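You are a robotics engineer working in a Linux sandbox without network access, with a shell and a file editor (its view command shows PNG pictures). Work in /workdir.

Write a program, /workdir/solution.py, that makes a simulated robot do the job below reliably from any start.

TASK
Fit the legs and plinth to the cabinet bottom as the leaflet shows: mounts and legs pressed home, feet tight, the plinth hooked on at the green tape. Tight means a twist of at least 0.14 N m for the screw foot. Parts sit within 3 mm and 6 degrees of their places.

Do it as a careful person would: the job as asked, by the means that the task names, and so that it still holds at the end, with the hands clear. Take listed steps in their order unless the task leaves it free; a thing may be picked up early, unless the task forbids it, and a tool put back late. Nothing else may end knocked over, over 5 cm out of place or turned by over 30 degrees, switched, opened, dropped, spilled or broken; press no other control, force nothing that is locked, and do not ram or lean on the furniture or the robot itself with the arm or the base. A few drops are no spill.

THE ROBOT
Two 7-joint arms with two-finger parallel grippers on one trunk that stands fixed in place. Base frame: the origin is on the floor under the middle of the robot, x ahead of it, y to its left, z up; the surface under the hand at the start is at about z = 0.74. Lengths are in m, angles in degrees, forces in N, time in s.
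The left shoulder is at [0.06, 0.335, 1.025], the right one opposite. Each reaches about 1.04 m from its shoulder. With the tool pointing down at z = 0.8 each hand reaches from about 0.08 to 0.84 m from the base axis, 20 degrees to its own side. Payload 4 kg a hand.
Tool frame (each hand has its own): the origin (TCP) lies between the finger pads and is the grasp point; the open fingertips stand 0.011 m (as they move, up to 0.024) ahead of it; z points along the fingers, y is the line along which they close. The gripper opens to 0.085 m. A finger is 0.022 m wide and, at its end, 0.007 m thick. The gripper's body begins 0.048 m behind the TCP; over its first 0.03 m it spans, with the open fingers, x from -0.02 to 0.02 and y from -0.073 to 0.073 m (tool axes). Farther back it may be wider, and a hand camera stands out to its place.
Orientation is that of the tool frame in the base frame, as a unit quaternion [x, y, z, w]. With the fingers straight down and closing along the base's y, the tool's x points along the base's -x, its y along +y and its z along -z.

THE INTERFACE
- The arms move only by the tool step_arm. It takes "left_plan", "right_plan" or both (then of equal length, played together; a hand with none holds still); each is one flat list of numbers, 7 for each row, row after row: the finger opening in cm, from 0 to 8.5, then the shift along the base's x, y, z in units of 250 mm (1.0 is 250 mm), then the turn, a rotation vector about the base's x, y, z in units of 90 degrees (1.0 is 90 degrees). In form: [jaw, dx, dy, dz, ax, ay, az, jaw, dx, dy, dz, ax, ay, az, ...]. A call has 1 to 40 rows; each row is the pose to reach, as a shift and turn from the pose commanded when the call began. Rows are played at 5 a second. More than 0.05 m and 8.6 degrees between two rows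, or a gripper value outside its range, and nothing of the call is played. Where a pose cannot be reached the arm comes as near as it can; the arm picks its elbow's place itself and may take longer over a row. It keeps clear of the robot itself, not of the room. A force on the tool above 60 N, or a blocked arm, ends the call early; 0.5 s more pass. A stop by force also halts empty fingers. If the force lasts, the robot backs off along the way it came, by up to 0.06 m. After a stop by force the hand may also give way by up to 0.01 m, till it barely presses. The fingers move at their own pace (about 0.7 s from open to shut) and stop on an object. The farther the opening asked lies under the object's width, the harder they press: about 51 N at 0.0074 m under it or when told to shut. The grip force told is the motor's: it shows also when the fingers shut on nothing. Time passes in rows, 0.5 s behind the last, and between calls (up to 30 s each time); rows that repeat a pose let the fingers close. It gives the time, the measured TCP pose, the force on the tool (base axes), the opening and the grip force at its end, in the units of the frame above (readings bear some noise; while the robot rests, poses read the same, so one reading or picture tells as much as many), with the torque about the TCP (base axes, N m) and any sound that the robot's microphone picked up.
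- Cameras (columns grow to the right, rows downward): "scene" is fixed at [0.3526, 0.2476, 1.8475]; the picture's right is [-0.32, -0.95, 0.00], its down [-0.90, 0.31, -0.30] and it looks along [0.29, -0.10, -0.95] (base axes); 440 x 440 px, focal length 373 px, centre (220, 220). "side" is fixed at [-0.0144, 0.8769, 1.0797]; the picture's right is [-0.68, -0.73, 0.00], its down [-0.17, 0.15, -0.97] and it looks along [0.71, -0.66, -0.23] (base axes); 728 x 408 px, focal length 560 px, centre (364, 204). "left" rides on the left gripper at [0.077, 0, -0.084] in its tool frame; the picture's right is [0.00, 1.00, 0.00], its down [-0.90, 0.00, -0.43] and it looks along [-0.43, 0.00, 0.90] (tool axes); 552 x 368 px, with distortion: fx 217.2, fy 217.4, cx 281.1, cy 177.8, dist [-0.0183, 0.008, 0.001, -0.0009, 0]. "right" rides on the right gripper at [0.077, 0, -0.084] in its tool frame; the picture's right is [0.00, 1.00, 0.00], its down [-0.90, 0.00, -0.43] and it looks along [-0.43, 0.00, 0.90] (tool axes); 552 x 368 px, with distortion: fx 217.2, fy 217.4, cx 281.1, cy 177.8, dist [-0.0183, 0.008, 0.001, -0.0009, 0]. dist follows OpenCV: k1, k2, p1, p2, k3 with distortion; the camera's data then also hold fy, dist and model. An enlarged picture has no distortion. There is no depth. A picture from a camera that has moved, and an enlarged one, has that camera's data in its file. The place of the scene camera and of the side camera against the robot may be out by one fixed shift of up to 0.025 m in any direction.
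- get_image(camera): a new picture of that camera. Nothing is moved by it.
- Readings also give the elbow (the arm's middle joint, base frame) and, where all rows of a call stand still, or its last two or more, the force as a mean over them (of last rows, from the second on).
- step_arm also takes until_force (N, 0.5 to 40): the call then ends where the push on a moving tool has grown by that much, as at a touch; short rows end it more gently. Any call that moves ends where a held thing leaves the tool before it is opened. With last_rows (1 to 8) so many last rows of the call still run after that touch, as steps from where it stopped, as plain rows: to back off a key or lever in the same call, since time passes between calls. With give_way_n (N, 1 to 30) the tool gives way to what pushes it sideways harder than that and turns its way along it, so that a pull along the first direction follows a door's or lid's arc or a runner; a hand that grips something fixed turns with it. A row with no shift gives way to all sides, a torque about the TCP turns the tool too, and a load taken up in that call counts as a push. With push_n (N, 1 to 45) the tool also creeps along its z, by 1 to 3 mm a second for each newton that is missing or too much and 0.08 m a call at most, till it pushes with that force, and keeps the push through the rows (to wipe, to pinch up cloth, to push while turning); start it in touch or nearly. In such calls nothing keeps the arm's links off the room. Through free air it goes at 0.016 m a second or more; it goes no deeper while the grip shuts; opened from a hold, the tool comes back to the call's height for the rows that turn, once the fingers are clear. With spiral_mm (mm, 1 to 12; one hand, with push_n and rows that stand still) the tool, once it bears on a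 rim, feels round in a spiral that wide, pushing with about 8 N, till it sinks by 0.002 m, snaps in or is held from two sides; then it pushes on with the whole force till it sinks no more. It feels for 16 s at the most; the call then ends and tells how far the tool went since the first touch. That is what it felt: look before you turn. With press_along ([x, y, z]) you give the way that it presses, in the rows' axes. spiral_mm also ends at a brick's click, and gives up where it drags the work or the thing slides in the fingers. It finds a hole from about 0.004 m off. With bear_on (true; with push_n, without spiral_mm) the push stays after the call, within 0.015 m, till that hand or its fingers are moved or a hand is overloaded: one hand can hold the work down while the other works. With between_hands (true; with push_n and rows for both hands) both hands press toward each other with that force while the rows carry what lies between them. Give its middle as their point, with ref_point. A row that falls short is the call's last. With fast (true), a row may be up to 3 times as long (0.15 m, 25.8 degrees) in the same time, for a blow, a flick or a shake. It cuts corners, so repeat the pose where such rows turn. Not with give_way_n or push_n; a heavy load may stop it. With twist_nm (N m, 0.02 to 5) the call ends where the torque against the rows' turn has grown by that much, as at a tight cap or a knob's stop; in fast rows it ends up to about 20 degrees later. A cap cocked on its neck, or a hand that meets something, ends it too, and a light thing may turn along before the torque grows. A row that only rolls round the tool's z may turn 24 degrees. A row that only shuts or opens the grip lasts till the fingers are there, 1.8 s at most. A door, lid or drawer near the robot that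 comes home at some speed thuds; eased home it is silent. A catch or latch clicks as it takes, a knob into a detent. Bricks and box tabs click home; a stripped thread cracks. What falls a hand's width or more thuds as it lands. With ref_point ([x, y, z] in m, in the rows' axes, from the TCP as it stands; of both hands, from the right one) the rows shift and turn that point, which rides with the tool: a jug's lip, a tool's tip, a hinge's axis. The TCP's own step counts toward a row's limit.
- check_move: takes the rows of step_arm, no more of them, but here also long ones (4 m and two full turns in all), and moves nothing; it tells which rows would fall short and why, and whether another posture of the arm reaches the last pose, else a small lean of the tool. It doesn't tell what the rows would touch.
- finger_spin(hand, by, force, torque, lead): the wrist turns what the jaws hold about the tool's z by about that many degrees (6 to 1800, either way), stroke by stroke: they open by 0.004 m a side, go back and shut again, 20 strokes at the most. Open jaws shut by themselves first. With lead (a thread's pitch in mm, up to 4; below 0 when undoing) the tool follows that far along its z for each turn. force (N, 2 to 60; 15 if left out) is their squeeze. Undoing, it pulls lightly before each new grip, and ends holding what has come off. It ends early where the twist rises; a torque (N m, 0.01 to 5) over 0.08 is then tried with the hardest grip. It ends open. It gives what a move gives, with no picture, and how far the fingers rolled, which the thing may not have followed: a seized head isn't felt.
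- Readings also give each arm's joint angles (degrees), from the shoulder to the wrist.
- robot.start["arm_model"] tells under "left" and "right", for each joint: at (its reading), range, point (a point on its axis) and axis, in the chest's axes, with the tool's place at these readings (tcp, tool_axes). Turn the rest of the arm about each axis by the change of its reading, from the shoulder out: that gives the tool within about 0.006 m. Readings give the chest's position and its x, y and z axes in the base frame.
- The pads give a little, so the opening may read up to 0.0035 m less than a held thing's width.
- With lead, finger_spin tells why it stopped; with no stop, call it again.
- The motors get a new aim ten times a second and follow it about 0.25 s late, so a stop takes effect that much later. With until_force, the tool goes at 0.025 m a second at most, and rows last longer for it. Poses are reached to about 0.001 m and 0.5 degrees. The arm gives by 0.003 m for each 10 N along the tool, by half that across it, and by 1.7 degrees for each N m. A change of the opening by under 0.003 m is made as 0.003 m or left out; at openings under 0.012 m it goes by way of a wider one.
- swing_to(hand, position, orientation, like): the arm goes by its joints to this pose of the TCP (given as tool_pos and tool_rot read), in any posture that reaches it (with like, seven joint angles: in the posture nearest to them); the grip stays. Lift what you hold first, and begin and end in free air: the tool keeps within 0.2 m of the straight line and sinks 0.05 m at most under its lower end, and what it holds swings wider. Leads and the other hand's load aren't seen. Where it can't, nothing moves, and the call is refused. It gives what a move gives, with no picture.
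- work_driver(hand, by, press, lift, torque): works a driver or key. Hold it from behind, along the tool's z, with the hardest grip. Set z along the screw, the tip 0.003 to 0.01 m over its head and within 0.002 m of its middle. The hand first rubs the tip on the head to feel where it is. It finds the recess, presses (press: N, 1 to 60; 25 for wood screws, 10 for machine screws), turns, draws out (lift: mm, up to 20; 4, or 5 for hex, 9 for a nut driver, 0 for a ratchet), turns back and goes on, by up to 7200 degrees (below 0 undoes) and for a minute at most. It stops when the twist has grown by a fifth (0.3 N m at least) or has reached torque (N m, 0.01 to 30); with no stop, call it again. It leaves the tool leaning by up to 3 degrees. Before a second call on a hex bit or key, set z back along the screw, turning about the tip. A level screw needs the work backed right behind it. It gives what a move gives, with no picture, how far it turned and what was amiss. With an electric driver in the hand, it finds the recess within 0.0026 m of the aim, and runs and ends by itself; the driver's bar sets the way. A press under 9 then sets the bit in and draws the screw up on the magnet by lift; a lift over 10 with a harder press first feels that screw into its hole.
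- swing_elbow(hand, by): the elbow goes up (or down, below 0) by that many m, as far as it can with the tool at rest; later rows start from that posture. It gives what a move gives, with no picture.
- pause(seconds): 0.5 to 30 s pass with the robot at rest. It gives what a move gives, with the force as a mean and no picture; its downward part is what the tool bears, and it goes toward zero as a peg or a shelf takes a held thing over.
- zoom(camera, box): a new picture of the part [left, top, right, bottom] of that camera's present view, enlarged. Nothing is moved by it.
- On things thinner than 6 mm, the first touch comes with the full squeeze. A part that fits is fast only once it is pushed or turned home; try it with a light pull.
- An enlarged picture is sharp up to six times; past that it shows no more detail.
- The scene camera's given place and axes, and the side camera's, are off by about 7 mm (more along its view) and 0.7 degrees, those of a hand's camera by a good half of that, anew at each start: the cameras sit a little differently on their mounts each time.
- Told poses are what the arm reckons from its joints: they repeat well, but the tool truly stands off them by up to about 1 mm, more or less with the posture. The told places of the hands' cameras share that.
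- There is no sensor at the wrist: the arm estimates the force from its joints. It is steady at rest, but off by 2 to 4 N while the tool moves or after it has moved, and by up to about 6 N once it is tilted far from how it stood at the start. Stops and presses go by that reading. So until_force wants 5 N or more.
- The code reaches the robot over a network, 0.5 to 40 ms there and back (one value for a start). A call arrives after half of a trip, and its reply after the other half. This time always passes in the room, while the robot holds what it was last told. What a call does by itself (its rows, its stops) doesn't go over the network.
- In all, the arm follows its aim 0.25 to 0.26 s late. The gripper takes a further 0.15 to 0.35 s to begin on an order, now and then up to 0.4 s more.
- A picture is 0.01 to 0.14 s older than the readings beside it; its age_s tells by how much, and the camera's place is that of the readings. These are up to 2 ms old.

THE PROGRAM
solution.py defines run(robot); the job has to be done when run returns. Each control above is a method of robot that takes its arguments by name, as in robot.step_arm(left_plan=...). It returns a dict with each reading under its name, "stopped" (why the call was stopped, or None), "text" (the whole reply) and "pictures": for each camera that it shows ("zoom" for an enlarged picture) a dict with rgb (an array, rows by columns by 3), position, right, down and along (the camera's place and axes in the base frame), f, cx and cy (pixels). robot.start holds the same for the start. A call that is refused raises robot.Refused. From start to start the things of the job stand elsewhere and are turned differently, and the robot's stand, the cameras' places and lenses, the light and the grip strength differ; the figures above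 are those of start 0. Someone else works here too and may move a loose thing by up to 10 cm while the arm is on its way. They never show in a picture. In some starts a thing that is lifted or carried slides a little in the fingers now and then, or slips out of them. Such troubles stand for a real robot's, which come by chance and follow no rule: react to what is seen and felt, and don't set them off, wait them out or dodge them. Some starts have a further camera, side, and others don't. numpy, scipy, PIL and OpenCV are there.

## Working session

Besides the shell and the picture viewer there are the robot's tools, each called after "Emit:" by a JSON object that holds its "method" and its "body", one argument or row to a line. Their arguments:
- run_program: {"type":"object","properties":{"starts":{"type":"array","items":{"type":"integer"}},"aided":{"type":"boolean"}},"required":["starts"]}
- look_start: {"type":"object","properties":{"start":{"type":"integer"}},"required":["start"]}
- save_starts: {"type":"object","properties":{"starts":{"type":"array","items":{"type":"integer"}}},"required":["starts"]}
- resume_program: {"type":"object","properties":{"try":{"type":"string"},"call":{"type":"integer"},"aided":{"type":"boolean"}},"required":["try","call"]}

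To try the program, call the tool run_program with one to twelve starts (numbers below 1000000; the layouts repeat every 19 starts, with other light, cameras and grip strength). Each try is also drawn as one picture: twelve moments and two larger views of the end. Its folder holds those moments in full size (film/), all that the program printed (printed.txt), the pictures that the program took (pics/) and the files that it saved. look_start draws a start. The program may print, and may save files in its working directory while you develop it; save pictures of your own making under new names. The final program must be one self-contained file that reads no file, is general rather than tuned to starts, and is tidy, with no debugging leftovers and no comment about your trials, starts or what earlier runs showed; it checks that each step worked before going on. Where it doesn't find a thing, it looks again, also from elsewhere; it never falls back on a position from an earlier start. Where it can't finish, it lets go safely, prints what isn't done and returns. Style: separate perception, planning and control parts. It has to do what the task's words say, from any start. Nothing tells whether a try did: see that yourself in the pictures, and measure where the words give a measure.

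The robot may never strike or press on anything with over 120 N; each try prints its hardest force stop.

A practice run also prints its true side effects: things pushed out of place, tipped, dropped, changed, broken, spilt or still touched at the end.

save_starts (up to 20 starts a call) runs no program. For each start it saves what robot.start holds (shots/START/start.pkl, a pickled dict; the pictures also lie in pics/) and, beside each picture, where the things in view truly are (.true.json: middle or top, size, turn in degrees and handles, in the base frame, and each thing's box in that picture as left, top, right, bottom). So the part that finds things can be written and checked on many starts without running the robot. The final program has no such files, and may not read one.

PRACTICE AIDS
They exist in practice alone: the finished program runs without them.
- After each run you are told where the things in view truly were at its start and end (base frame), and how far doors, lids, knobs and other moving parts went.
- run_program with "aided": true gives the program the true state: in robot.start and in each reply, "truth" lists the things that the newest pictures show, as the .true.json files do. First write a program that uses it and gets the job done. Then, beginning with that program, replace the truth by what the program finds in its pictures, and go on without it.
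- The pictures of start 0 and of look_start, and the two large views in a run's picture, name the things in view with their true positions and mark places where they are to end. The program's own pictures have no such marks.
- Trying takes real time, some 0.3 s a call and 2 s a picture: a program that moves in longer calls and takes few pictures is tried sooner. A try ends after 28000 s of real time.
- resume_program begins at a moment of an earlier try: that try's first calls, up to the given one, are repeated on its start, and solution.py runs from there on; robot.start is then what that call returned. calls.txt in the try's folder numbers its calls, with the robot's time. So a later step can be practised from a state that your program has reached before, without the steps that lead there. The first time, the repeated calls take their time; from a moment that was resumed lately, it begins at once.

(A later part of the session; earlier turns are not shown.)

```bash
cd /workdir && cat src/70_job.py
```

```text
# ======================================================================================
# Job
# ======================================================================================

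STEPS = ((MOUNT, (1, 3, 0, 2)), (LEG, (1, 3, 0, 2)), (CLIP, (1, 0)), (FOOT, (1, 3, 0, 2)), (PLINTH, (0,)))
HOLE_NAMES = ("near hole at the tape", "far hole at the tape", "near hole away from the tape", "far hole away from the tape")
ATTEMPTS = 6
TIGHT = 0.27


class Workplace:
    """The hands, the cameras and what they know; finding, taking and putting down parts."""

    def __init__(self, robot):
        readings = dict(robot.start)
        self.hands = [Hand(robot, name, readings) for name in ("left", "right")]
        self.arms = [hand.arm for hand in self.hands]
        self.scene = Camera(robot, "scene")
        self.bench, self.overlooked = None, 0

    def use(self, index):
        """One hand, once the other is out of its way."""
        self.hands[1 - index].park(self.bench)
        return self.hands[index]

    def park(self):
        for hand in self.hands:
            hand.park(self.bench)

    def calibrate(self):
        """Find the panel, and correct all three cameras on its holes."""
        self.park()
        view = self.scene.overview()
        self.bench = Bench(find_panel(view, TABLE_HEIGHT - PANEL.low[2]))
        self.bench.survey(view)
        panel = blend(self.calibrate_hand(0), self.calibrate_hand(1), [0.5])[0]
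        self.park()
        view = self.scene.overview()
        if offset(find_panel(view, self.bench.panel[2, 3]), self.bench.panel)[0] > 0.002:
            raise Trouble("the panel moved while the cameras were calibrated")
        self.scene.correction = calibrate([view], panel, (0.02, 0.5), (0.0002, 0.05))[0]
        self.bench = Bench(panel)

    def calibrate_hand(self, index):
        """Correct one hand's camera on the holes and its own fingertips; returns the panel's pose as it sees it."""
        hand, bench, views, tips = self.use(index), self.bench, [], []
        far, near = plan_calibration(bench, hand.arm)
        hand.open_to(WIDE_OPEN)
        for tool in far:
            with contextlib.suppress(Trouble):
                hand.travel(bench, tool)
                views.append(hand.view(apply(bench.panel, HOLES), 0.045))
        hand.camera.correction, panel = calibrate(views, bench.panel, (0.004, 0.5), (0.02, 2))
        for tool in itertools.takewhile(lambda tool: not tips, near):
            with contextlib.suppress(Trouble):
                hand.travel(bench, tool)
                tips = fingertip_landmarks(hand.view(apply(hand.pose, np.vstack(pad_pieces(hand.width))), 0.012), hand.width)
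        hand.camera.correction, panel = calibrate(views, panel, (0.004, 0.5), (0.02, 2), tips)
        return panel

    def survey(self, wanted):
        """Look over the table; the hands search for what the scene camera does not show."""
        self.park()
        bench = self.bench
        bench.survey(self.scene.overview())
        lacking = not any(part.kind is wanted and not bench.doubted(part) for part in bench.loose)
        if lacking or bench.missing(*KINDS) > self.overlooked:
            for spot in search_spots(bench, camera_pose(self.scene.first)[:3, 3]):
                if not bench.missing(MOUNT, LEG, CLIP, FOOT):
                    break
                for hand in itertools.islice(self.looks(spot, 0.3), 1):
                    view = hand.view(spot + circle(0.16, 0))
                    bench.hide_known(view)
                    bench.gather(view)
            self.overlooked = bench.missing(*KINDS)

    def looks(self, point, distance, across=0 * UP):
        """Bring a hand's camera to one place after another from which it sees a point, and yield that hand."""
        for index, tool in itertools.islice(plan_looks(self.bench, self.arms, point, distance, across), 5):
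            hand = self.use(index)
            hand.open_to(WIDE_OPEN)
            try:
                hand.travel(self.bench, tool)
            except Trouble:
                continue
            yield hand

    def locate(self, hand, part):
        """Measure a loose part anew from where the hand is."""
        view = hand.view(part.vertices, 0.025)
        hide_others(view, self.bench.parts(without=part), part, 0)
        found = refind(view, part, self.bench.panel)
        if found is None:
            self.bench.loose.remove(part)
            self.bench.doubts.append(part.middle)
            raise Trouble(f"the {part.kind.name} is not where it was")
        part.studied &= np.linalg.norm(found.middle - part.middle) < 0.015
        part.pose = found.pose

    def study(self, part):
        """Look closely at the plinth's ends, or at a leg to turn its pose so that z points to the threaded end."""
        if part.kind is PLINTH:
            for hand in itertools.islice(self.looks(apply(part.pose, BOARD.high[2] * UP), 0.3), 1):
                self.locate(hand, part)
        elif part.kind is LEG:
            part.pose = self.read_leg(part)
        part.studied = True

    def read_leg(self, leg):
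        for hand in self.looks(leg.middle, 0.2, leg.pose[:3, 2]):
            self.locate(hand, leg)
            ways, clarity = (leg.pose, reversed_leg(leg.pose)), []
            for pose in ways:
                view = hand.view(apply(pose, circle(0.016, LEG.solids[0].top - THREAD_LENGTH)), 0.012)
                hide_parts(view, [part for part in self.bench.parts(without=leg) if screens(part, view, leg)])
                clarity.append(seam_clarity(view, pose))
            if max(clarity) > max(4.5, 2 * min(clarity)):
                return ways[np.argmax(clarity)]
        raise Trouble("the leg's threaded end is not made out")

    def fetch(self, part, goal):
        """Get a part into a hand in a grasp that suits its goal, putting it down in between if need be."""
        for _ in range(7):
            if not part.studied:
                self.study(part)
            move = plan_move(self.bench, self.arms, part, goal)
            hand = self.approach(move)
            if self.take(hand, part, move):
                if move.final:
                    return hand
                part = self.put_down(hand, move.destination)
        raise Trouble(f"no grasp of the {part.kind.name} suits its place")

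    def approach(self, move):
        """Bring the open hand of a move near to where it is to grip."""
        hand = self.use(move.arm)
        hand.open_to(move.width + jaw_play(self.bench, move.pick[None], move.width)[0])
        hand.travel(self.bench, backed(move.pick, STANDOFF), [move.pick, shifted(move.pick, 0.05 * UP)])
        return hand

    def take(self, hand, part, move):
        """Look at a part from close by, grip and lift it; False if it lies so that the move must be planned anew."""
        believed = part.pose
        self.locate(hand, part)
        pick = part.pose @ inverse(believed) @ move.pick
        cost = reaching(hand.arm, pick[None], 0.04, crowding(self.bench, pick[None], move.width, part))[0]
        if not part.studied or cost > move.cost + 1 and not np.all(np.less(offset(pick, move.pick), (0.001, 1))):
            return False
        self.grip(hand, part, pick, move.width)
        hand.move(shifted(hand.pose, 0.04 * UP), step=0.012)
        return True

    def grip(self, hand, part, pick, width):
        hand.close_in(pick)
        hand.grip(width)
        self.bench.loose.remove(part)
        hand.load = Load(part.kind, inverse(hand.pose) @ part.pose, width, part.pose)

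    def check_load(self, hand):
        """See how the part sits in the fingers, as it may have slid."""
        load = hand.load
        view = hand.view(hand.held.vertices)
        hide_others(view, self.bench.parts(), hand.held, 0.001)
        grasp = find_held(view, load.kind, load.grasp)
        if grasp is not None:
            load.grasp = grasp

    def sight(self, hand, hole):
        """Correct the panel's place on a close view of one hole or what stands in it; False if that is not seen."""
        view = hand.view(self.bench.station(hole), 0.025)
        hide_parts(view, [hand.held] if hand.load else [])
        return self.bench.sight(view, hole)

    def find_panel_again(self):
        self.park()
        self.bench.panel = find_panel(self.scene.overview(), self.bench.panel[2, 3], [self.bench.panel])

    def inspect(self, kind, hole):
        """See how a part sits that should be on the panel; if it is not there, it counts as lost."""
        bench = self.bench
        aim = apply(bench.seat(kind, hole), SLOT if kind is CLIP else kind.vertices[:, 2].max() * UP)
        for hand in itertools.islice(self.looks(aim, 0.27), 3):
            self.sight(hand, hole)
            target = Part(kind, bench.seat(kind, hole))
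            view = hand.view(target.vertices, 0.035)
            others = [bench.part_at(*place) for place in bench.fitted if place != (kind, hole)]
            hide_others(view, bench.loose + [part for part in others if kind is not CLIP or part.kind is not MOUNT], target, 0.001)
            pose = find_seated(view, kind, target.pose)
            if pose is not None:
                return bench.record(kind, hole, pose)
        del bench.fitted[kind, hole]
        raise Trouble(f"the {kind.name} is not on its place")

    def let_go(self, hand):
        width = hand.load.width
        hand.open_to(width + max(jaw_play(self.bench, hand.pose[None], width)[0], min(JAW_PLAYS)))
        hand.move(backed(hand.pose, STANDOFF), step=0.012)

    def put_down(self, hand, destination):
        """Set the load down until it is felt to bear; returns it as a loose part."""
        load = hand.load
        tool = plan_release(self.bench, hand.arm, load, destination, 0.04)[1]
        destination = tool @ load.grasp
        hand.travel(self.bench, shifted(tool, 0.04 * UP), [tool, backed(tool, STANDOFF)])
        self.check_load(hand)
        tool = destination @ inverse(load.grasp)
        hand.move(shifted(tool, 0.03 * UP), shifted(tool, 0.01 * UP), step=0.012)
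        hand.feel(shifted(tool, -0.003 * UP), 6, 0.0015)
        self.bench.loose.append(Part(load.kind, destination, studied=True))
        self.let_go(hand)
        return self.bench.loose[-1]

    def recover(self):
        """After a trouble: put down what is held and draw back."""
        for hand in self.hands:
            with contextlib.suppress(Trouble):
                if hand.holds():
                    self.set_aside(hand)
            with contextlib.suppress(Trouble):
                if hand.holds():
                    hand.feel(shifted(hand.pose, -0.19 * UP), 6)
            if not hand.is_at(hand.home):
                with contextlib.suppress(Trouble):
                    hand.open_to(max(hand.jaw, hand.width + min(JAW_PLAYS)))
                    hand.feel(backed(hand.pose, 0.05), 15)

    def set_aside(self, hand):
        load = hand.load
        places = staging_poses(self.bench, Part(load.kind, load.origin)) + [load.origin]
        costs = [plan_release(self.bench, hand.arm, load, place, 0.04)[0] for place in places]
        if np.isfinite(min(costs)):
            self.put_down(hand, places[np.argmin(costs)])


class Assembly(Workplace):
    """The steps of the leaflet."""

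    def fit(self, kind, hole, attempt):
        """Bring one part to its hole and make it fast; a further attempt goes on from where the last one got."""
        if (kind, hole) in self.bench.fitted:
            self.find_panel_again()
            self.inspect(kind, hole)
        elif self.put_on(kind, hole, attempt):
            return
        {MOUNT: self.press_home, LEG: self.press_home, CLIP: self.set_right, FOOT: self.screw_tight,
         PLINTH: self.set_right}[kind](kind, hole)

    def put_on(self, kind, hole, attempt):
        """Fetch a part and leave it in its place; returns whether it was heard to snap home there."""
        bench = self.bench
        self.survey(kind)
        parts = rank_parts(bench, self.arms, kind, bench.seat(kind, hole))
        if not parts:
            raise Trouble(f"no {kind.name} is found")
        hand = self.fetch(parts[attempt // 2 % len(parts)], bench.seat(kind, hole))
        try:
            self.hook_on(hand, hole) if kind is PLINTH else self.enter(hand, hole)
            if kind in (MOUNT, LEG) and not hand.snapped:
                hand.press()
        except Trouble:
            if not hand.holds():
                bench.record(kind, hole)
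            raise
        bench.record(kind, hole, shifted(bench.seat(kind, hole), (kind is FOOT) * THREAD_TURNS * THREAD_PITCH * UP))
        snapped = hand.snapped and kind in (MOUNT, LEG)
        self.let_go(hand)
        return snapped

    def line_up(self, hand, hole):
        """Look at the load and at its place from close by; returns the tool pose that would seat it."""
        bench, load = self.bench, hand.load
        entry = ENTRY[load.kind] * UP
        for again in (True, False):
            cost, tool = plan_release(bench, hand.arm, load, bench.seat(load.kind, hole), entry[2] + 0.01)
            if not np.isfinite(cost):
                raise Trouble(f"the {load.kind.name} cannot be fitted as it is held")
            seat = inverse(bench.panel) @ tool @ load.grasp
            hover = plan_hover(bench, hand.arm, load, tool, bench.station(hole), hole)
            hand.travel(bench, hover, [shifted(tool, entry + 0.025 * UP), tool, backed(tool, STANDOFF)])
            self.check_load(hand)
            if self.sight(hand, hole) or not again:
                return bench.panel @ seat @ inverse(load.grasp)
            self.find_panel_again()

    def enter(self, hand, hole):
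        """Feel the load into its hole, or onto its leg, as far as it goes with a light push."""
        kind = hand.load.kind
        for radius in (3, 5, 5):
            tool = self.line_up(hand, hole)
            above, mouth = (shifted(tool, (ENTRY[kind] + height) * UP) for height in (0.025, 0.005))
            hand.move(above, mouth, step=0.012)
            height, goal = np.inf, tool[2, 3] + ENTERED[kind]
            while hand.pose[2, 3] < height - 0.003:
                height = hand.pose[2, 3]
                hand.feel(shifted(hand.pose, (goal - 0.005 - height) * UP), 7, 0.003)
                if hand.pose[2, 3] > goal and not hand.snapped:
                    hand.seek(radius)
                if hand.pose[2, 3] < goal or hand.snapped:
                    return
            hand.move(shifted(hand.pose, (above[2, 3] - hand.pose[2, 3]) * UP), step=0.008)
        raise Trouble(f"the {kind.name} does not go on")

    def hook_on(self, hand, hole):
        """Lower the plinth's tongues into the clips' slots."""
        for _ in range(2):
            tool = self.line_up(hand, hole)
            outward, mouth = -self.bench.panel[:3, 1], shifted(tool, (ENTRY[PLINTH] + 0.008) * UP)
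            hand.move(shifted(mouth, 0.012 * outward + 0.02 * UP), shifted(mouth, 0.012 * outward), step=0.012)
            for shift in (0, 0.0015, -0.0015, 0.003, -0.003):
                hand.feel(shifted(mouth, shift * outward), 8, 0.003)
                hand.feel(shifted(tool, shift * outward - 0.004 * UP), 8, 0.002)
                if hand.pose[2, 3] < tool[2, 3] + ENTERED[PLINTH]:
                    return
                hand.move(shifted(mouth, shift * outward), step=0.008)
            hand.move(shifted(mouth, 0.03 * outward), step=0.008)
        raise Trouble("the plinth's tongues do not find the slots")

    def press_home(self, kind, hole):
        """Press on top of a mount or leg with the fingertips, until it snaps or is felt to be down."""
        opening, top = {MOUNT: 0.031, LEG: 0.012}[kind], kind.vertices[:, 2].max()
        index, tool = plan_press(self.bench, self.arms, hole, apply(self.bench.seat(kind, hole), top * UP), opening)
        hand = self.use(index)
        hand.open_to(opening)
        hand.travel(self.bench, shifted(tool, 0.04 * UP), [tool])
        if hand.feel(shifted(tool, -0.006 * UP), 7, 0.003) > 0.001:
            hand.press()
        height = hand.pose[2, 3] - tool[2, 3]
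        hand.move(shifted(tool, 0.05 * UP), step=0.012)
        if not hand.snapped and not -0.004 < height < 0.0015:
            raise Trouble(f"the {kind.name} does not go home")
        self.bench.record(kind, hole)

    def set_right(self, kind, hole):
        """See that a clip's slot faces outward, or that the plinth stands in its place; if not, correct it."""
        bench = self.bench
        for _ in range(6):
            self.inspect(kind, hole)
            part, seat = bench.part_at(kind, hole), bench.seat(kind, hole)
            distance, angle = offset(part.pose, seat)
            if angle < 3.5 and (kind is CLIP or distance < 0.002):
                return
            goal = blend(part.pose, seat, [40 / max(angle, 40)])[0]
            with bench.loosened(kind, hole) as part:
                move = plan_move(bench, self.arms, part, goal, direct=True)
                hand = self.approach(move)
                self.grip(hand, part, move.pick, move.width)
                hand.feel(shifted(goal @ inverse(hand.load.grasp), 0.0005 * UP), 12, 0.001)
                self.let_go(hand)
        raise Trouble(f"the {kind.name} does not stay in its place")

    def screw_tight(self, kind, hole):
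        """Turn a foot clockwise, stroke by stroke, until the twist stops it twice at the same angle."""
        bench, width = self.bench, kind.holds[0].width
        for index, tools in plan_strokes(bench, self.arms, hole)[:4]:
            hand = self.use(index)
            hand.open_to(width + max(JAW_PLAYS))
            with contextlib.suppress(Trouble):
                hand.travel(bench, backed(tools[0], STANDOFF), tools[::3])
                break
        else:
            raise Trouble("the foot cannot be reached to turn it")
        tools = inverse(bench.part_at(kind, hole).pose) @ tools
        self.sight(hand, hole)
        foot, panel, stops = bench.part_at(kind, hole).pose, bench.panel, 0
        left = (foot[2, 3] - bench.seat(kind, hole)[2, 3]) / THREAD_PITCH * 360
        hand.close_in(foot @ tools[0])
        for _ in range(60):
            hand.grip(width)
            angle, stopped = hand.twist(foot @ tools, TIGHT, left)
            foot, left = shifted(foot, -angle / 360 * THREAD_PITCH * UP), left - angle
            hand.open_to(width + max(JAW_PLAYS))
            stops = 0 if not stopped else stops + 1 if angle < 10 else 1
            if stops == 2 or not stopped and left < -30:
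                break
            hand.move(*(foot @ tools[int(np.clip(angle / STROKE_STEP - 0.5, 0, len(tools) - 1))::-1]))
        hand.move(backed(hand.pose, STANDOFF), step=0.012)
        if stops < 2:
            self.find_panel_again()
            if offset(bench.panel, panel)[1] < 5:
                raise Trouble("the foot does not get tight")
        bench.record(kind, hole)

    def persist(self, step):
        """Try a step again, after a fresh look, as long as there is hope."""
        for attempt in range(ATTEMPTS):
            try:
                return step(attempt)
            except Trouble as trouble:
                print(f"Trouble: {trouble}.")
                self.recover()
        raise Trouble("it does not work out")

    def work(self):
        todo = [(kind, hole) for kind, holes in STEPS for hole in holes]
        try:
            self.persist(lambda attempt: self.calibrate())
            while todo:
                self.persist(functools.partial(self.fit, *todo[0]))
                todo.pop(0)
        except Trouble:
            print("Not done: " + "; ".join(kind.name if kind is PLINTH else f"{kind.name} at the {HOLE_NAMES[hole]}"
                                           for kind, hole in todo))
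        with contextlib.suppress(Trouble):
            self.park()


def run(robot):
    Assembly(robot).work()
```

```bash
cd /workdir && cat src/00_head.py src/10_geometry.py src/15_parts.py src/60_control.py
```

```text
"""Fit mounts, legs, clips, feet and the plinth to the cabinet bottom, in the leaflet's order.

Layout of this file:
    geometry     poses (4 x 4 matrices, base frame) and the shapes of parts and gripper
    perception   pictures -> camera calibration, panel, poses of loose and held parts
    planning     reach, clearance, choice of grasps, regrasps and paths
    control      one hand's moves, presses and turns
    job          the leaflet's steps, each checked before the next

Lengths are in metres, forces in newtons, angles in degrees unless a name says otherwise.
"""
import contextlib
import functools
import itertools
from dataclasses import dataclass

import cv2
import numpy as np
from scipy.ndimage import gaussian_filter1d
from scipy.optimize import least_squares
from scipy.spatial.transform import Rotation


class Trouble(Exception):
    """A step did not work out; the job may look again and retry it."""
# ======================================================================================
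# Geometry
# ======================================================================================

X, Y, UP = np.eye(3)


def unit(v):
    v = np.asarray(v, float)
    return v / np.maximum(np.linalg.norm(v, axis=-1, keepdims=True), 1e-12)


def turn(axis, degrees):
    """Rotation matrix about an axis; an array of angles gives a stack of them."""
    return Rotation.from_rotvec(np.radians(degrees)[..., None] * unit(axis)).as_matrix()


def frame(position=(0, 0, 0), rotation=np.eye(3)):
    position, rotation = np.asarray(position, float), np.asarray(rotation, float)
    pose = np.zeros(np.broadcast_shapes(position.shape[:-1], rotation.shape[:-2]) + (4, 4))
    pose[..., :3, :3], pose[..., :3, 3], pose[..., 3, 3] = rotation, position, 1
    return pose


def inverse(pose):
    back = np.swapaxes(pose[..., :3, :3], -1, -2)
    return frame(-(back @ pose[..., :3, 3:])[..., 0], back)


def apply(pose, points):
    """Points (n x 3) carried by a pose, or by each pose of a stack."""
    points = np.asarray(points, float)
    if points.ndim == 1:
        return pose[..., :3, :3] @ points + pose[..., :3, 3]
    return points @ np.swapaxes(pose[..., :3, :3], -1, -2) + pose[..., None, :3, 3]


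def shifted(pose, shift):
    return frame(pose[..., :3, 3] + shift, pose[..., :3, :3])


def turned(pose, rotation, centre):
    """The pose turned about a point of the base frame."""
    return frame(centre - rotation @ centre, rotation) @ pose


def nudge(vector):
    """Pose from a shift and a rotation vector in radians."""
    return frame(vector[:3], Rotation.from_rotvec(vector[3:]).as_matrix())


def rotation_vector(rotation):
    return Rotation.from_matrix(rotation).as_rotvec(degrees=True)


def angle_between(a, b):
    return np.degrees(np.arccos(np.clip(np.sum(unit(a) * unit(b), axis=-1), -1, 1)))


def offset(a, b):
    """Distance and angle between two poses."""
    return np.linalg.norm(a[:3, 3] - b[:3, 3]), np.linalg.norm(rotation_vector(a[:3, :3] @ b[:3, :3].T))


def alignment(a, b):
    """The least rotation that takes direction a to direction b."""
    return Rotation.align_vectors([b], [a])[0].as_matrix()


def heading(direction):
    return np.degrees(np.arctan2(direction[..., 1], direction[..., 0]))


def wrapped(degrees):
    return (degrees + 180) % 360 - 180


def blend(start, end, fractions):
    """Poses on the straight way from one pose to another."""
    fractions = np.asarray(fractions, float)[:, None]
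    spin = rotation_vector(end[:3, :3] @ start[:3, :3].T)
    rotations = Rotation.from_rotvec(fractions * spin, degrees=True).as_matrix() @ start[:3, :3]
    return frame(start[:3, 3] + fractions * (end[:3, 3] - start[:3, 3]), rotations)


def circle(radius, z, count=48):
    angles = np.linspace(0, 2 * np.pi, count, endpoint=False)
    return np.column_stack([radius * np.cos(angles), radius * np.sin(angles), np.full(count, z)])


def hull_of(points):
    """Indices of the corners of the convex hull of plane points, anticlockwise."""
    return cv2.convexHull(points.astype(np.float32), returnPoints=False)[:, 0]
class Cylinder:
    """An upright cylinder on the z axis, with its rims bevelled."""

    def __init__(self, radius, bottom, top, bevel=0.0):
        self.radius, self.bottom, self.top = radius, bottom, top
        self.vertices = np.vstack([circle(radius - bevel, bottom), circle(radius, bottom + bevel),
                                   circle(radius, top - bevel), circle(radius - bevel, top)])
        levels = np.linspace(bottom, top, int((top - bottom) / 0.015) + 2)
        self.skin = np.vstack([circle(radius, z, 12) for z in levels])

    def distance(self, points):
        side = np.hypot(points[..., 0], points[..., 1]) - self.radius
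        end = np.maximum(self.bottom - points[..., 2], points[..., 2] - self.top)
        return np.hypot(np.maximum(side, 0), np.maximum(end, 0)) + np.minimum(np.maximum(side, end), 0)


class Box:
    """A box along the axes, from one corner to the opposite one."""

    def __init__(self, low, high, spacing=0.02):
        self.low, self.high = np.minimum(low, high), np.maximum(low, high)
        self.vertices = np.array(list(itertools.product(*zip(self.low, self.high))))
        ticks = [np.linspace(a, b, int((b - a) / spacing) + 2) for a, b in zip(self.low, self.high)]
        grid = np.array(list(itertools.product(*ticks)))
        self.skin = grid[self.distance(grid) > -1e-9]

    def distance(self, points):
        beyond = np.maximum(self.low - points, points - self.high)
        return np.linalg.norm(np.maximum(beyond, 0), axis=-1) + np.minimum(beyond.max(axis=-1), 0)


class Block:
    """An upright block over a convex outline of (x, y) corners."""

    def __init__(self, corners, bottom, top):
        self.corners, self.top = corners[hull_of(corners)], top
        self.normals = unit((np.roll(self.corners, -1, axis=0) - self.corners)[:, ::-1] * [1, -1])
        self.vertices = np.array([[x, y, z] for x, y in self.corners for z in (bottom, top)])

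    def distance(self, points):
        side = (points[..., :2] @ self.normals.T - np.sum(self.corners * self.normals, axis=1)).max(axis=-1)
        return np.maximum(side, points[..., 2] - self.top)


@dataclass(frozen=True)
class Hold:
    """Where a part can be pinched: on a line parallel to its z axis, between two heights."""
    width: float
    heights: tuple
    stations: tuple
    spins: tuple = (0,)
    centre: float = 0.0


class Kind:
    """A kind of part. Its own z axis points up once it is fitted.

    rests are the rotations in which it can lie, those in which it is laid out first;
    symmetries are the rotations about its middle that leave it as it is.
    """

    def __init__(self, name, count, solids, holds, rests, laid_out, symmetries, pieces=None):
        self.name, self.count, self.solids, self.holds = name, count, solids, holds
        self.rests, self.laid_out = rests, rests[:laid_out]
        self.pieces = pieces or [solid.vertices for solid in solids]
        self.vertices = np.vstack([solid.vertices for solid in solids])
        self.skin = np.vstack([solid.skin for solid in solids])
        self.middle = UP * (self.vertices[:, 2].min() + self.vertices[:, 2].max()) / 2
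        self.symmetries = turned(np.eye(4), symmetries, self.middle)
        self.round = len(symmetries) > 2

    def distance(self, points):
        return np.min([solid.distance(points) for solid in self.solids], axis=0)

    def resting(self, rotation, spot):
        """The pose in which it lies so turned with its middle over a spot on a level surface."""
        middle, lowest = rotation @ self.middle, (self.vertices @ rotation[2]).min()
        return frame(spot - [middle[0], middle[1], lowest], rotation)


@dataclass(eq=False)
class Part:
    kind: Kind
    pose: np.ndarray
    support: float = 1.0
    studied: bool = False

    @property
    def middle(self):
        return apply(self.pose, self.kind.middle)

    @property
    def vertices(self):
        return apply(self.pose, self.kind.vertices)


@dataclass
class Load:
    """A part in the fingers: its pose in the tool frame, its width there and where it was taken from."""
    kind: Kind
    grasp: np.ndarray
    width: float
    origin: np.ndarray


def tilts(*degrees):
    return [turn(Y, angle) for angle in degrees]


SPINS = turn(UP, np.arange(0, 360, 15))
MOUNT = Kind("mount", 4, [Cylinder(0.0075, -0.012, 0.001, 0.0015), Cylinder(0.029, 0, 0.005, 0.001),
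                          Cylinder(0.0205, 0.004, 0.0275, 0.0007)],
             [Hold(0.041, (0.005, 0.0275), (0.012, 0.018))], tilts(0, 28, 110, 180), 2, SPINS)
LEG = Kind("leg", 4, [Cylinder(0.016, 0, 0.12, 0.0011)],
           [Hold(0.032, (0, 0.12), (0.06, 0.08, 0.095))], tilts(90, 0), 2, SPINS)
FOOT = Kind("foot", 4, [Cylinder(0.0205, 0, 0.022, 0.0007), Cylinder(0.0282, 0.021, 0.0327, 0.0007)],
            [Hold(0.0564, (0.021, 0.033), (0.027,))], tilts(0, 70, 90, 180), 1, SPINS)
CLIP = Kind("clip", 2, [Cylinder(0.0204, 0, 0.0137), Box([0.018, -0.008, 0], [0.028, 0.008, 0.0137]),
                        Box([0.0265, -0.0139, 0], [0.04, 0.0139, 0.0137])],
            [Hold(0.0408, (0, 0.014), (0.005, 0.009), (-15, 0, 15)), Hold(0.0604, (0, 0.014), (0.005, 0.009), (90,), 0.0098)],
            [np.eye(3), turn(Y, 9.6) @ turn(X, 90)], 1, turn(X, np.array([0, 180])))
BOARD = Box([-0.13, -0.008, 0], [0.13, 0.008, 0.125])
HOOKS = [Box([x - 0.008, 0.008, 0.025], [x + 0.008, 0.018, 0.058]) for x in (-0.085, 0.085)]
PLINTH = Kind("plinth", 1, [BOARD, *HOOKS], [Hold(0.016, (0, 0.125), (0.105,), (0, 180))], [np.eye(3)], 1,
              np.eye(3)[None], pieces=[BOARD.vertices[BOARD.vertices[:, 2] > 0]])
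KINDS = (MOUNT, LEG, CLIP, FOOT, PLINTH)

TABLE_HEIGHT = 0.74
WORK_AREA = Block(np.array([[0.3, -0.62], [1.15, -0.62], [1.15, 0.98], [0.3, 0.98]]), 0, TABLE_HEIGHT)
PANEL = Box([-0.132, -0.22, -0.018], [0.132, 0.22, 0])
TABLE = Box([-2, -2, -0.1], [2, 2, -0.018], spacing=4)
PANEL_TOP = PANEL.vertices[PANEL.vertices[:, 2] == 0]
HOLES = np.array([[-0.085, -0.155, 0], [0.085, -0.155, 0], [-0.085, 0.155, 0], [0.085, 0.155, 0]])
HOLE_RADIUS = 0.0077
RACK = Box([-0.162, -0.026, -0.016], [0.162, 0.026, 0])
RACK_PITCH = 0.086
PLINTH_STAND = Box([-0.1, -0.032, -0.006], [0.1, 0.032, 0.012])
LEAFLET, LEAFLET_LEAN = Box([0, -0.215, 0], [0.1, 0.215, 0.305]), 31
LEAFLET_FACE = LEAFLET.vertices[LEAFLET.vertices[:, 0] == 0]
SLOT = np.array([0.03325, 0, 0.0137])
TONGUE_OFFSET = 0.0165
THREAD_LENGTH, THREAD_PITCH, THREAD_TURNS = 0.0195, 0.003, 3

# Where each kind sits over its hole, how far above that it first meets what takes it, and at what height it is surely in.
SEATS = {MOUNT: frame(), LEG: frame(0.005 * UP), CLIP: frame(0.028 * UP, turn(UP, -90)), FOOT: frame(0.105 * UP),
         PLINTH: frame([-HOLES[0][0], -SLOT[0] - TONGUE_OFFSET, 0])}
ENTRY = {MOUNT: 0.012, LEG: 0.023, CLIP: 0.097, FOOT: 0.02, PLINTH: 0.017}
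ENTERED = {MOUNT: 0.007, LEG: 0.0125, CLIP: 0.003, FOOT: 0.012, PLINTH: 0.006}


def fingertip(opening):
    """How far the fingertips stand ahead of the TCP at this opening."""
    return np.sqrt(0.0572 ** 2 - (opening / 2 - 0.006) ** 2) - 0.0329


def prism(section, half_width):
    """Corners of a (y, z) section drawn out along x."""
    return np.array([[x, y, z] for x in (-half_width, half_width) for y, z in section])


def pad_pieces(opening):
    """The two finger pads with their rounded tips, in the tool frame."""
    tip, arc = fingertip(opening), np.linspace(0, np.pi / 2, 6)
    edge = [(0.006 + 0.0049 * np.cos(a), tip - 0.0049 * (1 - np.sin(a))) for a in arc] + [(0.0109, tip - 0.0375)]
    pad = np.array([[side * x, opening / 2 + y, z] for x, z in edge for side in (-1, 1) for y in (0.0001, 0.0066)])
    return [pad, pad * [1, -1, 1]]


def linkage_pieces(opening):
    """What carries the pads: their backs, the links and the palm, in the tool frame."""
    y, z = opening / 2, fingertip(opening)
    crank_y, crank_z = 0.062 + 0.11 * opening, -0.058 - 0.3 * opening
    back = prism([(y + 0.006, z - 0.006), (y + 0.014, z - 0.009), (y + 0.014, z - 0.04), (y + 0.006, z - 0.04)], 0.008)
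    knuckle = prism([(y, z - 0.037), (y + 0.014, z - 0.036), (y + 0.032, z - 0.045), (y + 0.032, z - 0.056),
                     (y, z - 0.05)], 0.015)
    links = prism([(y - 0.001, z - 0.048), (y + 0.032, z - 0.054), (crank_y, crank_z), (crank_y, crank_z - 0.014),
                   (0.04, -0.1), (0.006, -0.088)], 0.02)
    palm = prism([(-0.02, -0.048), (0.02, -0.048), (0.04, -0.085), (0.04, -0.1), (-0.04, -0.1), (-0.04, -0.085)], 0.02)
    return [piece * [1, side, 1] for piece in (back, knuckle, links) for side in (-1, 1)] + [palm]


def hand_spheres(opening):
    """Spheres (x, y, z, radius in the tool frame) that fill the gripper, its camera and the wrist."""
    y, z = opening / 2, fingertip(opening)
    half = [[x, y + 0.004, z - back, 0.005] for x in (-0.006, 0.006) for back in (0.005, 0.018, 0.031)]
    half += [[0, y + 0.008, z - back, 0.007] for back in (0.013, 0.03)]
    half += [[x, across, depth, 0.006] for x in (-0.014, 0.014) for across, depth in ((0.012, -0.054), (y + 0.005, z - 0.054))]
    half += [[0, y + 0.017, z - 0.051, 0.016], [0, 0.044 + 0.11 * opening, -0.066 - 0.3 * opening, 0.021],
             [0, 0.015, -0.07, 0.022], [0.055, 0.025, -0.158, 0.03]]
    middle = [[-0.042, 0, -0.097, 0.021], [0.082, 0, -0.098, 0.023], [0.055, 0, -0.115, 0.018], [0, 0, -0.1, 0.041]]
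    middle += [[0, 0, depth, 0.048] for depth in (-0.14, -0.19, -0.25, -0.31)]
    return np.vstack([half, np.array(half) * [1, -1, 1, 1], middle])
# ======================================================================================
# Control
# ======================================================================================

WIDE_OPEN = 0.085
SQUEEZE = 0.010
COMPLIANCE = np.array([0.00015, 0.00015, 0.0003])
PRESS_HOME = 45
PRESS_LIGHTLY = 10


class Camera:
    """One camera with its calibration; it takes enlarged pictures, which have no distortion."""

    def __init__(self, robot, name):
        self.robot, self.name, self.first = robot, name, robot.start["pictures"][name]
        self.size = np.array(np.shape(self.first["rgb"])[1::-1], float)
        self.correction, self.balance = np.eye(4), colour_balance(self.first)

    def picture(self, middle, magnification):
        half = self.size / 2 / magnification
        middle = np.clip(middle, half, self.size - half)
        box = np.concatenate([middle - half, middle + half]).tolist()
        picture = self.robot.zoom(camera=self.name, box=box)["pictures"]["zoom"]
        return dict(picture, rgb=balanced(picture["rgb"], self.balance))

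    def close_up(self, told, points, margin):
        """A view that shows the points with a margin (metres) round them."""
        local = apply(inverse(told @ self.correction), points)
        depth = np.maximum(local[:, 2:], 0.03)
        low, high = (np.clip(self.first["f"] * (local[:, :2] + side * margin) / depth + [self.first["cx"], self.first["cy"]],
                             0, self.size) for side in (-1, 1))
        low, high = low.min(axis=0), high.max(axis=0)
        picture = self.picture((low + high) / 2, np.clip(np.min(self.size / (high - low + 1)), 1, 6))
        return View(picture, told, self.correction)

    def overview(self):
        """All that a fixed camera sees, at twice its resolution."""
        tiles = [self.picture(self.size * corner, 2) for corner in itertools.product((0.25, 0.75), repeat=2)]
        return View(stitch([self.picture(self.size / 2, 1), *tiles], 2), camera_pose(self.first), self.correction)


class Hand:
    """One arm with its gripper and camera."""

    def __init__(self, robot, name, readings):
        self.robot, self.name, self.readings = robot, name, readings
        chest = frame(readings["chest position"], np.array(readings["chest axes"]).T)
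        self.arm = ArmModel(robot.start["arm_model"][name], chest)
        self.camera = Camera(robot, name)
        self.home = frame([0.25, 0.68 * self.arm.outward, 1.08], leaning(50 * self.arm.outward, 0))
        self.jaw, self.load, self.snapped = WIDE_OPEN, None, False

    def _read(self, key):
        return np.array(self.readings[f"{self.name}_{key}"], float)

    @property
    def pose(self):
        return frame(self._read("tool_pos"), Rotation.from_quat(self._read("tool_rot")).as_matrix())

    @property
    def joints(self):
        return self._read("joint angles")

    @property
    def width(self):
        return float(self._read("width"))

    def holds(self):
        return self.load is not None and abs(self.width - self.load.width) < SQUEEZE / 2

    @property
    def held(self):
        return Part(self.load.kind, self.pose @ self.load.grasp)

    def spheres(self):
        spheres = hand_spheres(max(self.width, self.jaw))
        return spheres if self.load is None else np.vstack([spheres, skin_spheres(self.load.kind, self.load.grasp)])

    def view(self, points, margin=0.015):
        """A close view of some points, in which the gripper is ruled out."""
        view = self.camera.close_up(self.pose @ CAMERA_IN_TOOL, points, margin)
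        view.hide(pad_pieces(self.width) + linkage_pieces(self.width), self.pose, 0.001)
        return view

    def _call(self, tool, **arguments):
        try:
            reply = getattr(self.robot, tool)(**arguments)
        except self.robot.Refused as refusal:
            raise Trouble(f"{tool} was refused: {refusal}") from None
        self.readings.update(reply)
        self.snapped |= "heard: snap" in reply["text"]
        return reply

    def _plan(self, poses):
        """The rows that lead through the poses from where the tool is."""
        spins = rotation_vector(poses[:, :3, :3] @ self.pose[:3, :3].T)
        for row in range(1, len(spins)):
            spins[row] = min(spins[row], spins[row] - 360 * unit(spins[row]), key=lambda s: np.linalg.norm(s - spins[row - 1]))
        rows = np.column_stack([np.full(len(poses), 100 * self.jaw), (poses[:, :3, 3] - self.pose[:3, 3]) / 0.25, spins / 90])
        return {f"{self.name}_plan": rows.ravel().tolist()}

    def play(self, poses, **options):
        reply = self._call("step_arm", **self._plan(np.asarray(poses)), **options)
        if self.load and not self.holds():
            raise Trouble(f"the {self.load.kind.name} slipped out of the fingers")
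        return reply

    def open_to(self, opening):
        self.jaw, self.load, self.snapped = min(opening, WIDE_OPEN), None, False
        self.play([self.pose])

    def grip(self, width):
        """Shut the fingers hard on a thing of this width, and check that they found it."""
        self.open_to(width - SQUEEZE)
        if abs(self.width - width) > 0.004:
            raise Trouble("the fingers did not find the part")

    def move(self, *waypoints, step=0.035):
        """Go through free air on straight ways."""
        poses = along([self.pose, *waypoints], step)
        for first in range(0, len(poses), 16):
            rows = poses[first:first + 16]
            stopped = self.play(rows)["stopped"]
            if not self.is_at(rows[-1]) and (not stopped or "left the tool" in stopped):
                stopped = self.play(along([self.pose, rows[-1]], step)[:16])["stopped"]
            if stopped or not self.is_at(rows[-1]):
                raise Trouble(f"the {self.name} hand did not arrive: {stopped or 'out of reach'}")

    def is_at(self, pose):
        return np.all(np.less(offset(self.pose, pose), (0.003, 2)))

    def feel(self, pose, force=8, step=0.005):
        """Go straight to a pose unless something is touched; returns how far short of it the tool stands."""
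        self.play(along([self.pose, pose], step, 3)[:40], until_force=force)
        return offset(self.pose, pose)[0]

    def close_in(self, pose):
        """Bring the open fingers round a part, gently."""
        self.move(backed(pose, 0.05))
        if self.feel(pose) > 0.002:
            raise Trouble("something is in the fingers' way")

    def seek(self, radius):
        """Feel round in a spiral (radius in mm) until what is held sinks into an opening."""
        self.play([self.pose] * 5, push_n=PRESS_LIGHTLY, spiral_mm=radius, press_along=[0, 0, -1])

    def press(self):
        """Push firmly straight down, harder still if nothing snaps home, and ease off again."""
        free = self._read("wrist_force")
        self.play([self.pose] * 12, push_n=PRESS_HOME, press_along=[0, 0, -1])
        if not self.snapped:
            self.play([shifted(self.pose, -0.0003 * row * UP) for row in range(1, 9)])
        axes = self.pose[:3, :3]
        give = axes @ (COMPLIANCE * (axes.T @ (self._read("wrist_force") - free)))
        self.play([shifted(self.pose, share * give) for share in (0.5, 1)])

    def twist(self, stroke, torque, left):
        """Turn what is gripped clockwise down its thread, slowly if that ends within the angle left.

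        Returns the angle turned, and whether the torque stopped the hand.
        """
        start = self.pose
        poses = stroke[1:] if left > offset(stroke[0], stroke[-1])[1] + 30 else along(stroke, 0.05, 2.6)[:40]
        angles = np.array([offset(pose, stroke[0])[1] for pose in poses])
        poses = shifted(poses, -np.outer(angles / 360 * THREAD_PITCH, UP))[angles < max(left, 0) + 20]
        stopped = self.play(poses, twist_nm=torque)["stopped"]
        return offset(self.pose, start)[1], bool(stopped)

    def can_follow(self, waypoints):
        poses = along([self.pose, *waypoints], 0.02, 5)
        poses = poses[np.unique(np.linspace(0, len(poses) - 1, 40).round().astype(int))]
        return f"{self.name} hand would fall short" not in self._call("check_move", **self._plan(poses))

    def swing(self, pose, like):
        """Go by the joints to a pose, in the posture nearest to the given joint angles; False if the arm cannot."""
        try:
            reply = self._call("swing_to", hand=self.name, position=pose[:3, 3].tolist(), like=like.tolist(),
                               orientation=Rotation.from_matrix(pose[:3, :3]).as_quat().tolist())
        except Trouble:
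            return False
        if reply["stopped"]:
            raise Trouble(f"the {self.name} arm was stopped: {reply['stopped']}")
        return True

    def _glide(self, paths, onward=()):
        """Take the first of some paths from whose end the arm can also go onward; False if there is none."""
        for path in itertools.islice(paths, 3):
            if self.can_follow([*path, *onward]):
                self.move(*path)
                return True
        return False

    def rise(self, bench):
        """Go aloft, where the arm can swing; False if there is no way."""
        return any(self._glide(plan_paths(bench, self.arm, self.joints, self.pose, aloft, (), self.spheres()))
                   for aloft in plan_aloft(self.arm, self.pose))

    def travel(self, bench, end, onward=()):
        """Go to a pose clear of all that is known, changing the arm's posture aloft if need be."""
        arm, spheres = self.arm, self.spheres()
        if self._glide(plan_paths(bench, arm, self.joints, self.pose, end, onward, spheres), onward):
            return
        descents = list(itertools.islice(plan_descents(bench, arm, self.joints, end, onward, spheres), 3))
        if descents and (self.is_at(self.home) or self.rise(bench)):
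            for aloft, posture, path in descents:
                if self.swing(aloft, posture) and self._glide([path], onward):
                    return
        raise Trouble(f"the {self.name} hand finds no way")

    def park(self, bench=None):
        """Get out of the scene camera's view and the other hand's way."""
        if self.is_at(self.home):
            return
        if not ((bench is None or self.rise(bench)) and self.swing(self.home, next(self.arm.ranked_postures(self.home, np.zeros(7))))):
            raise Trouble(f"the {self.name} hand finds no way aside")
```

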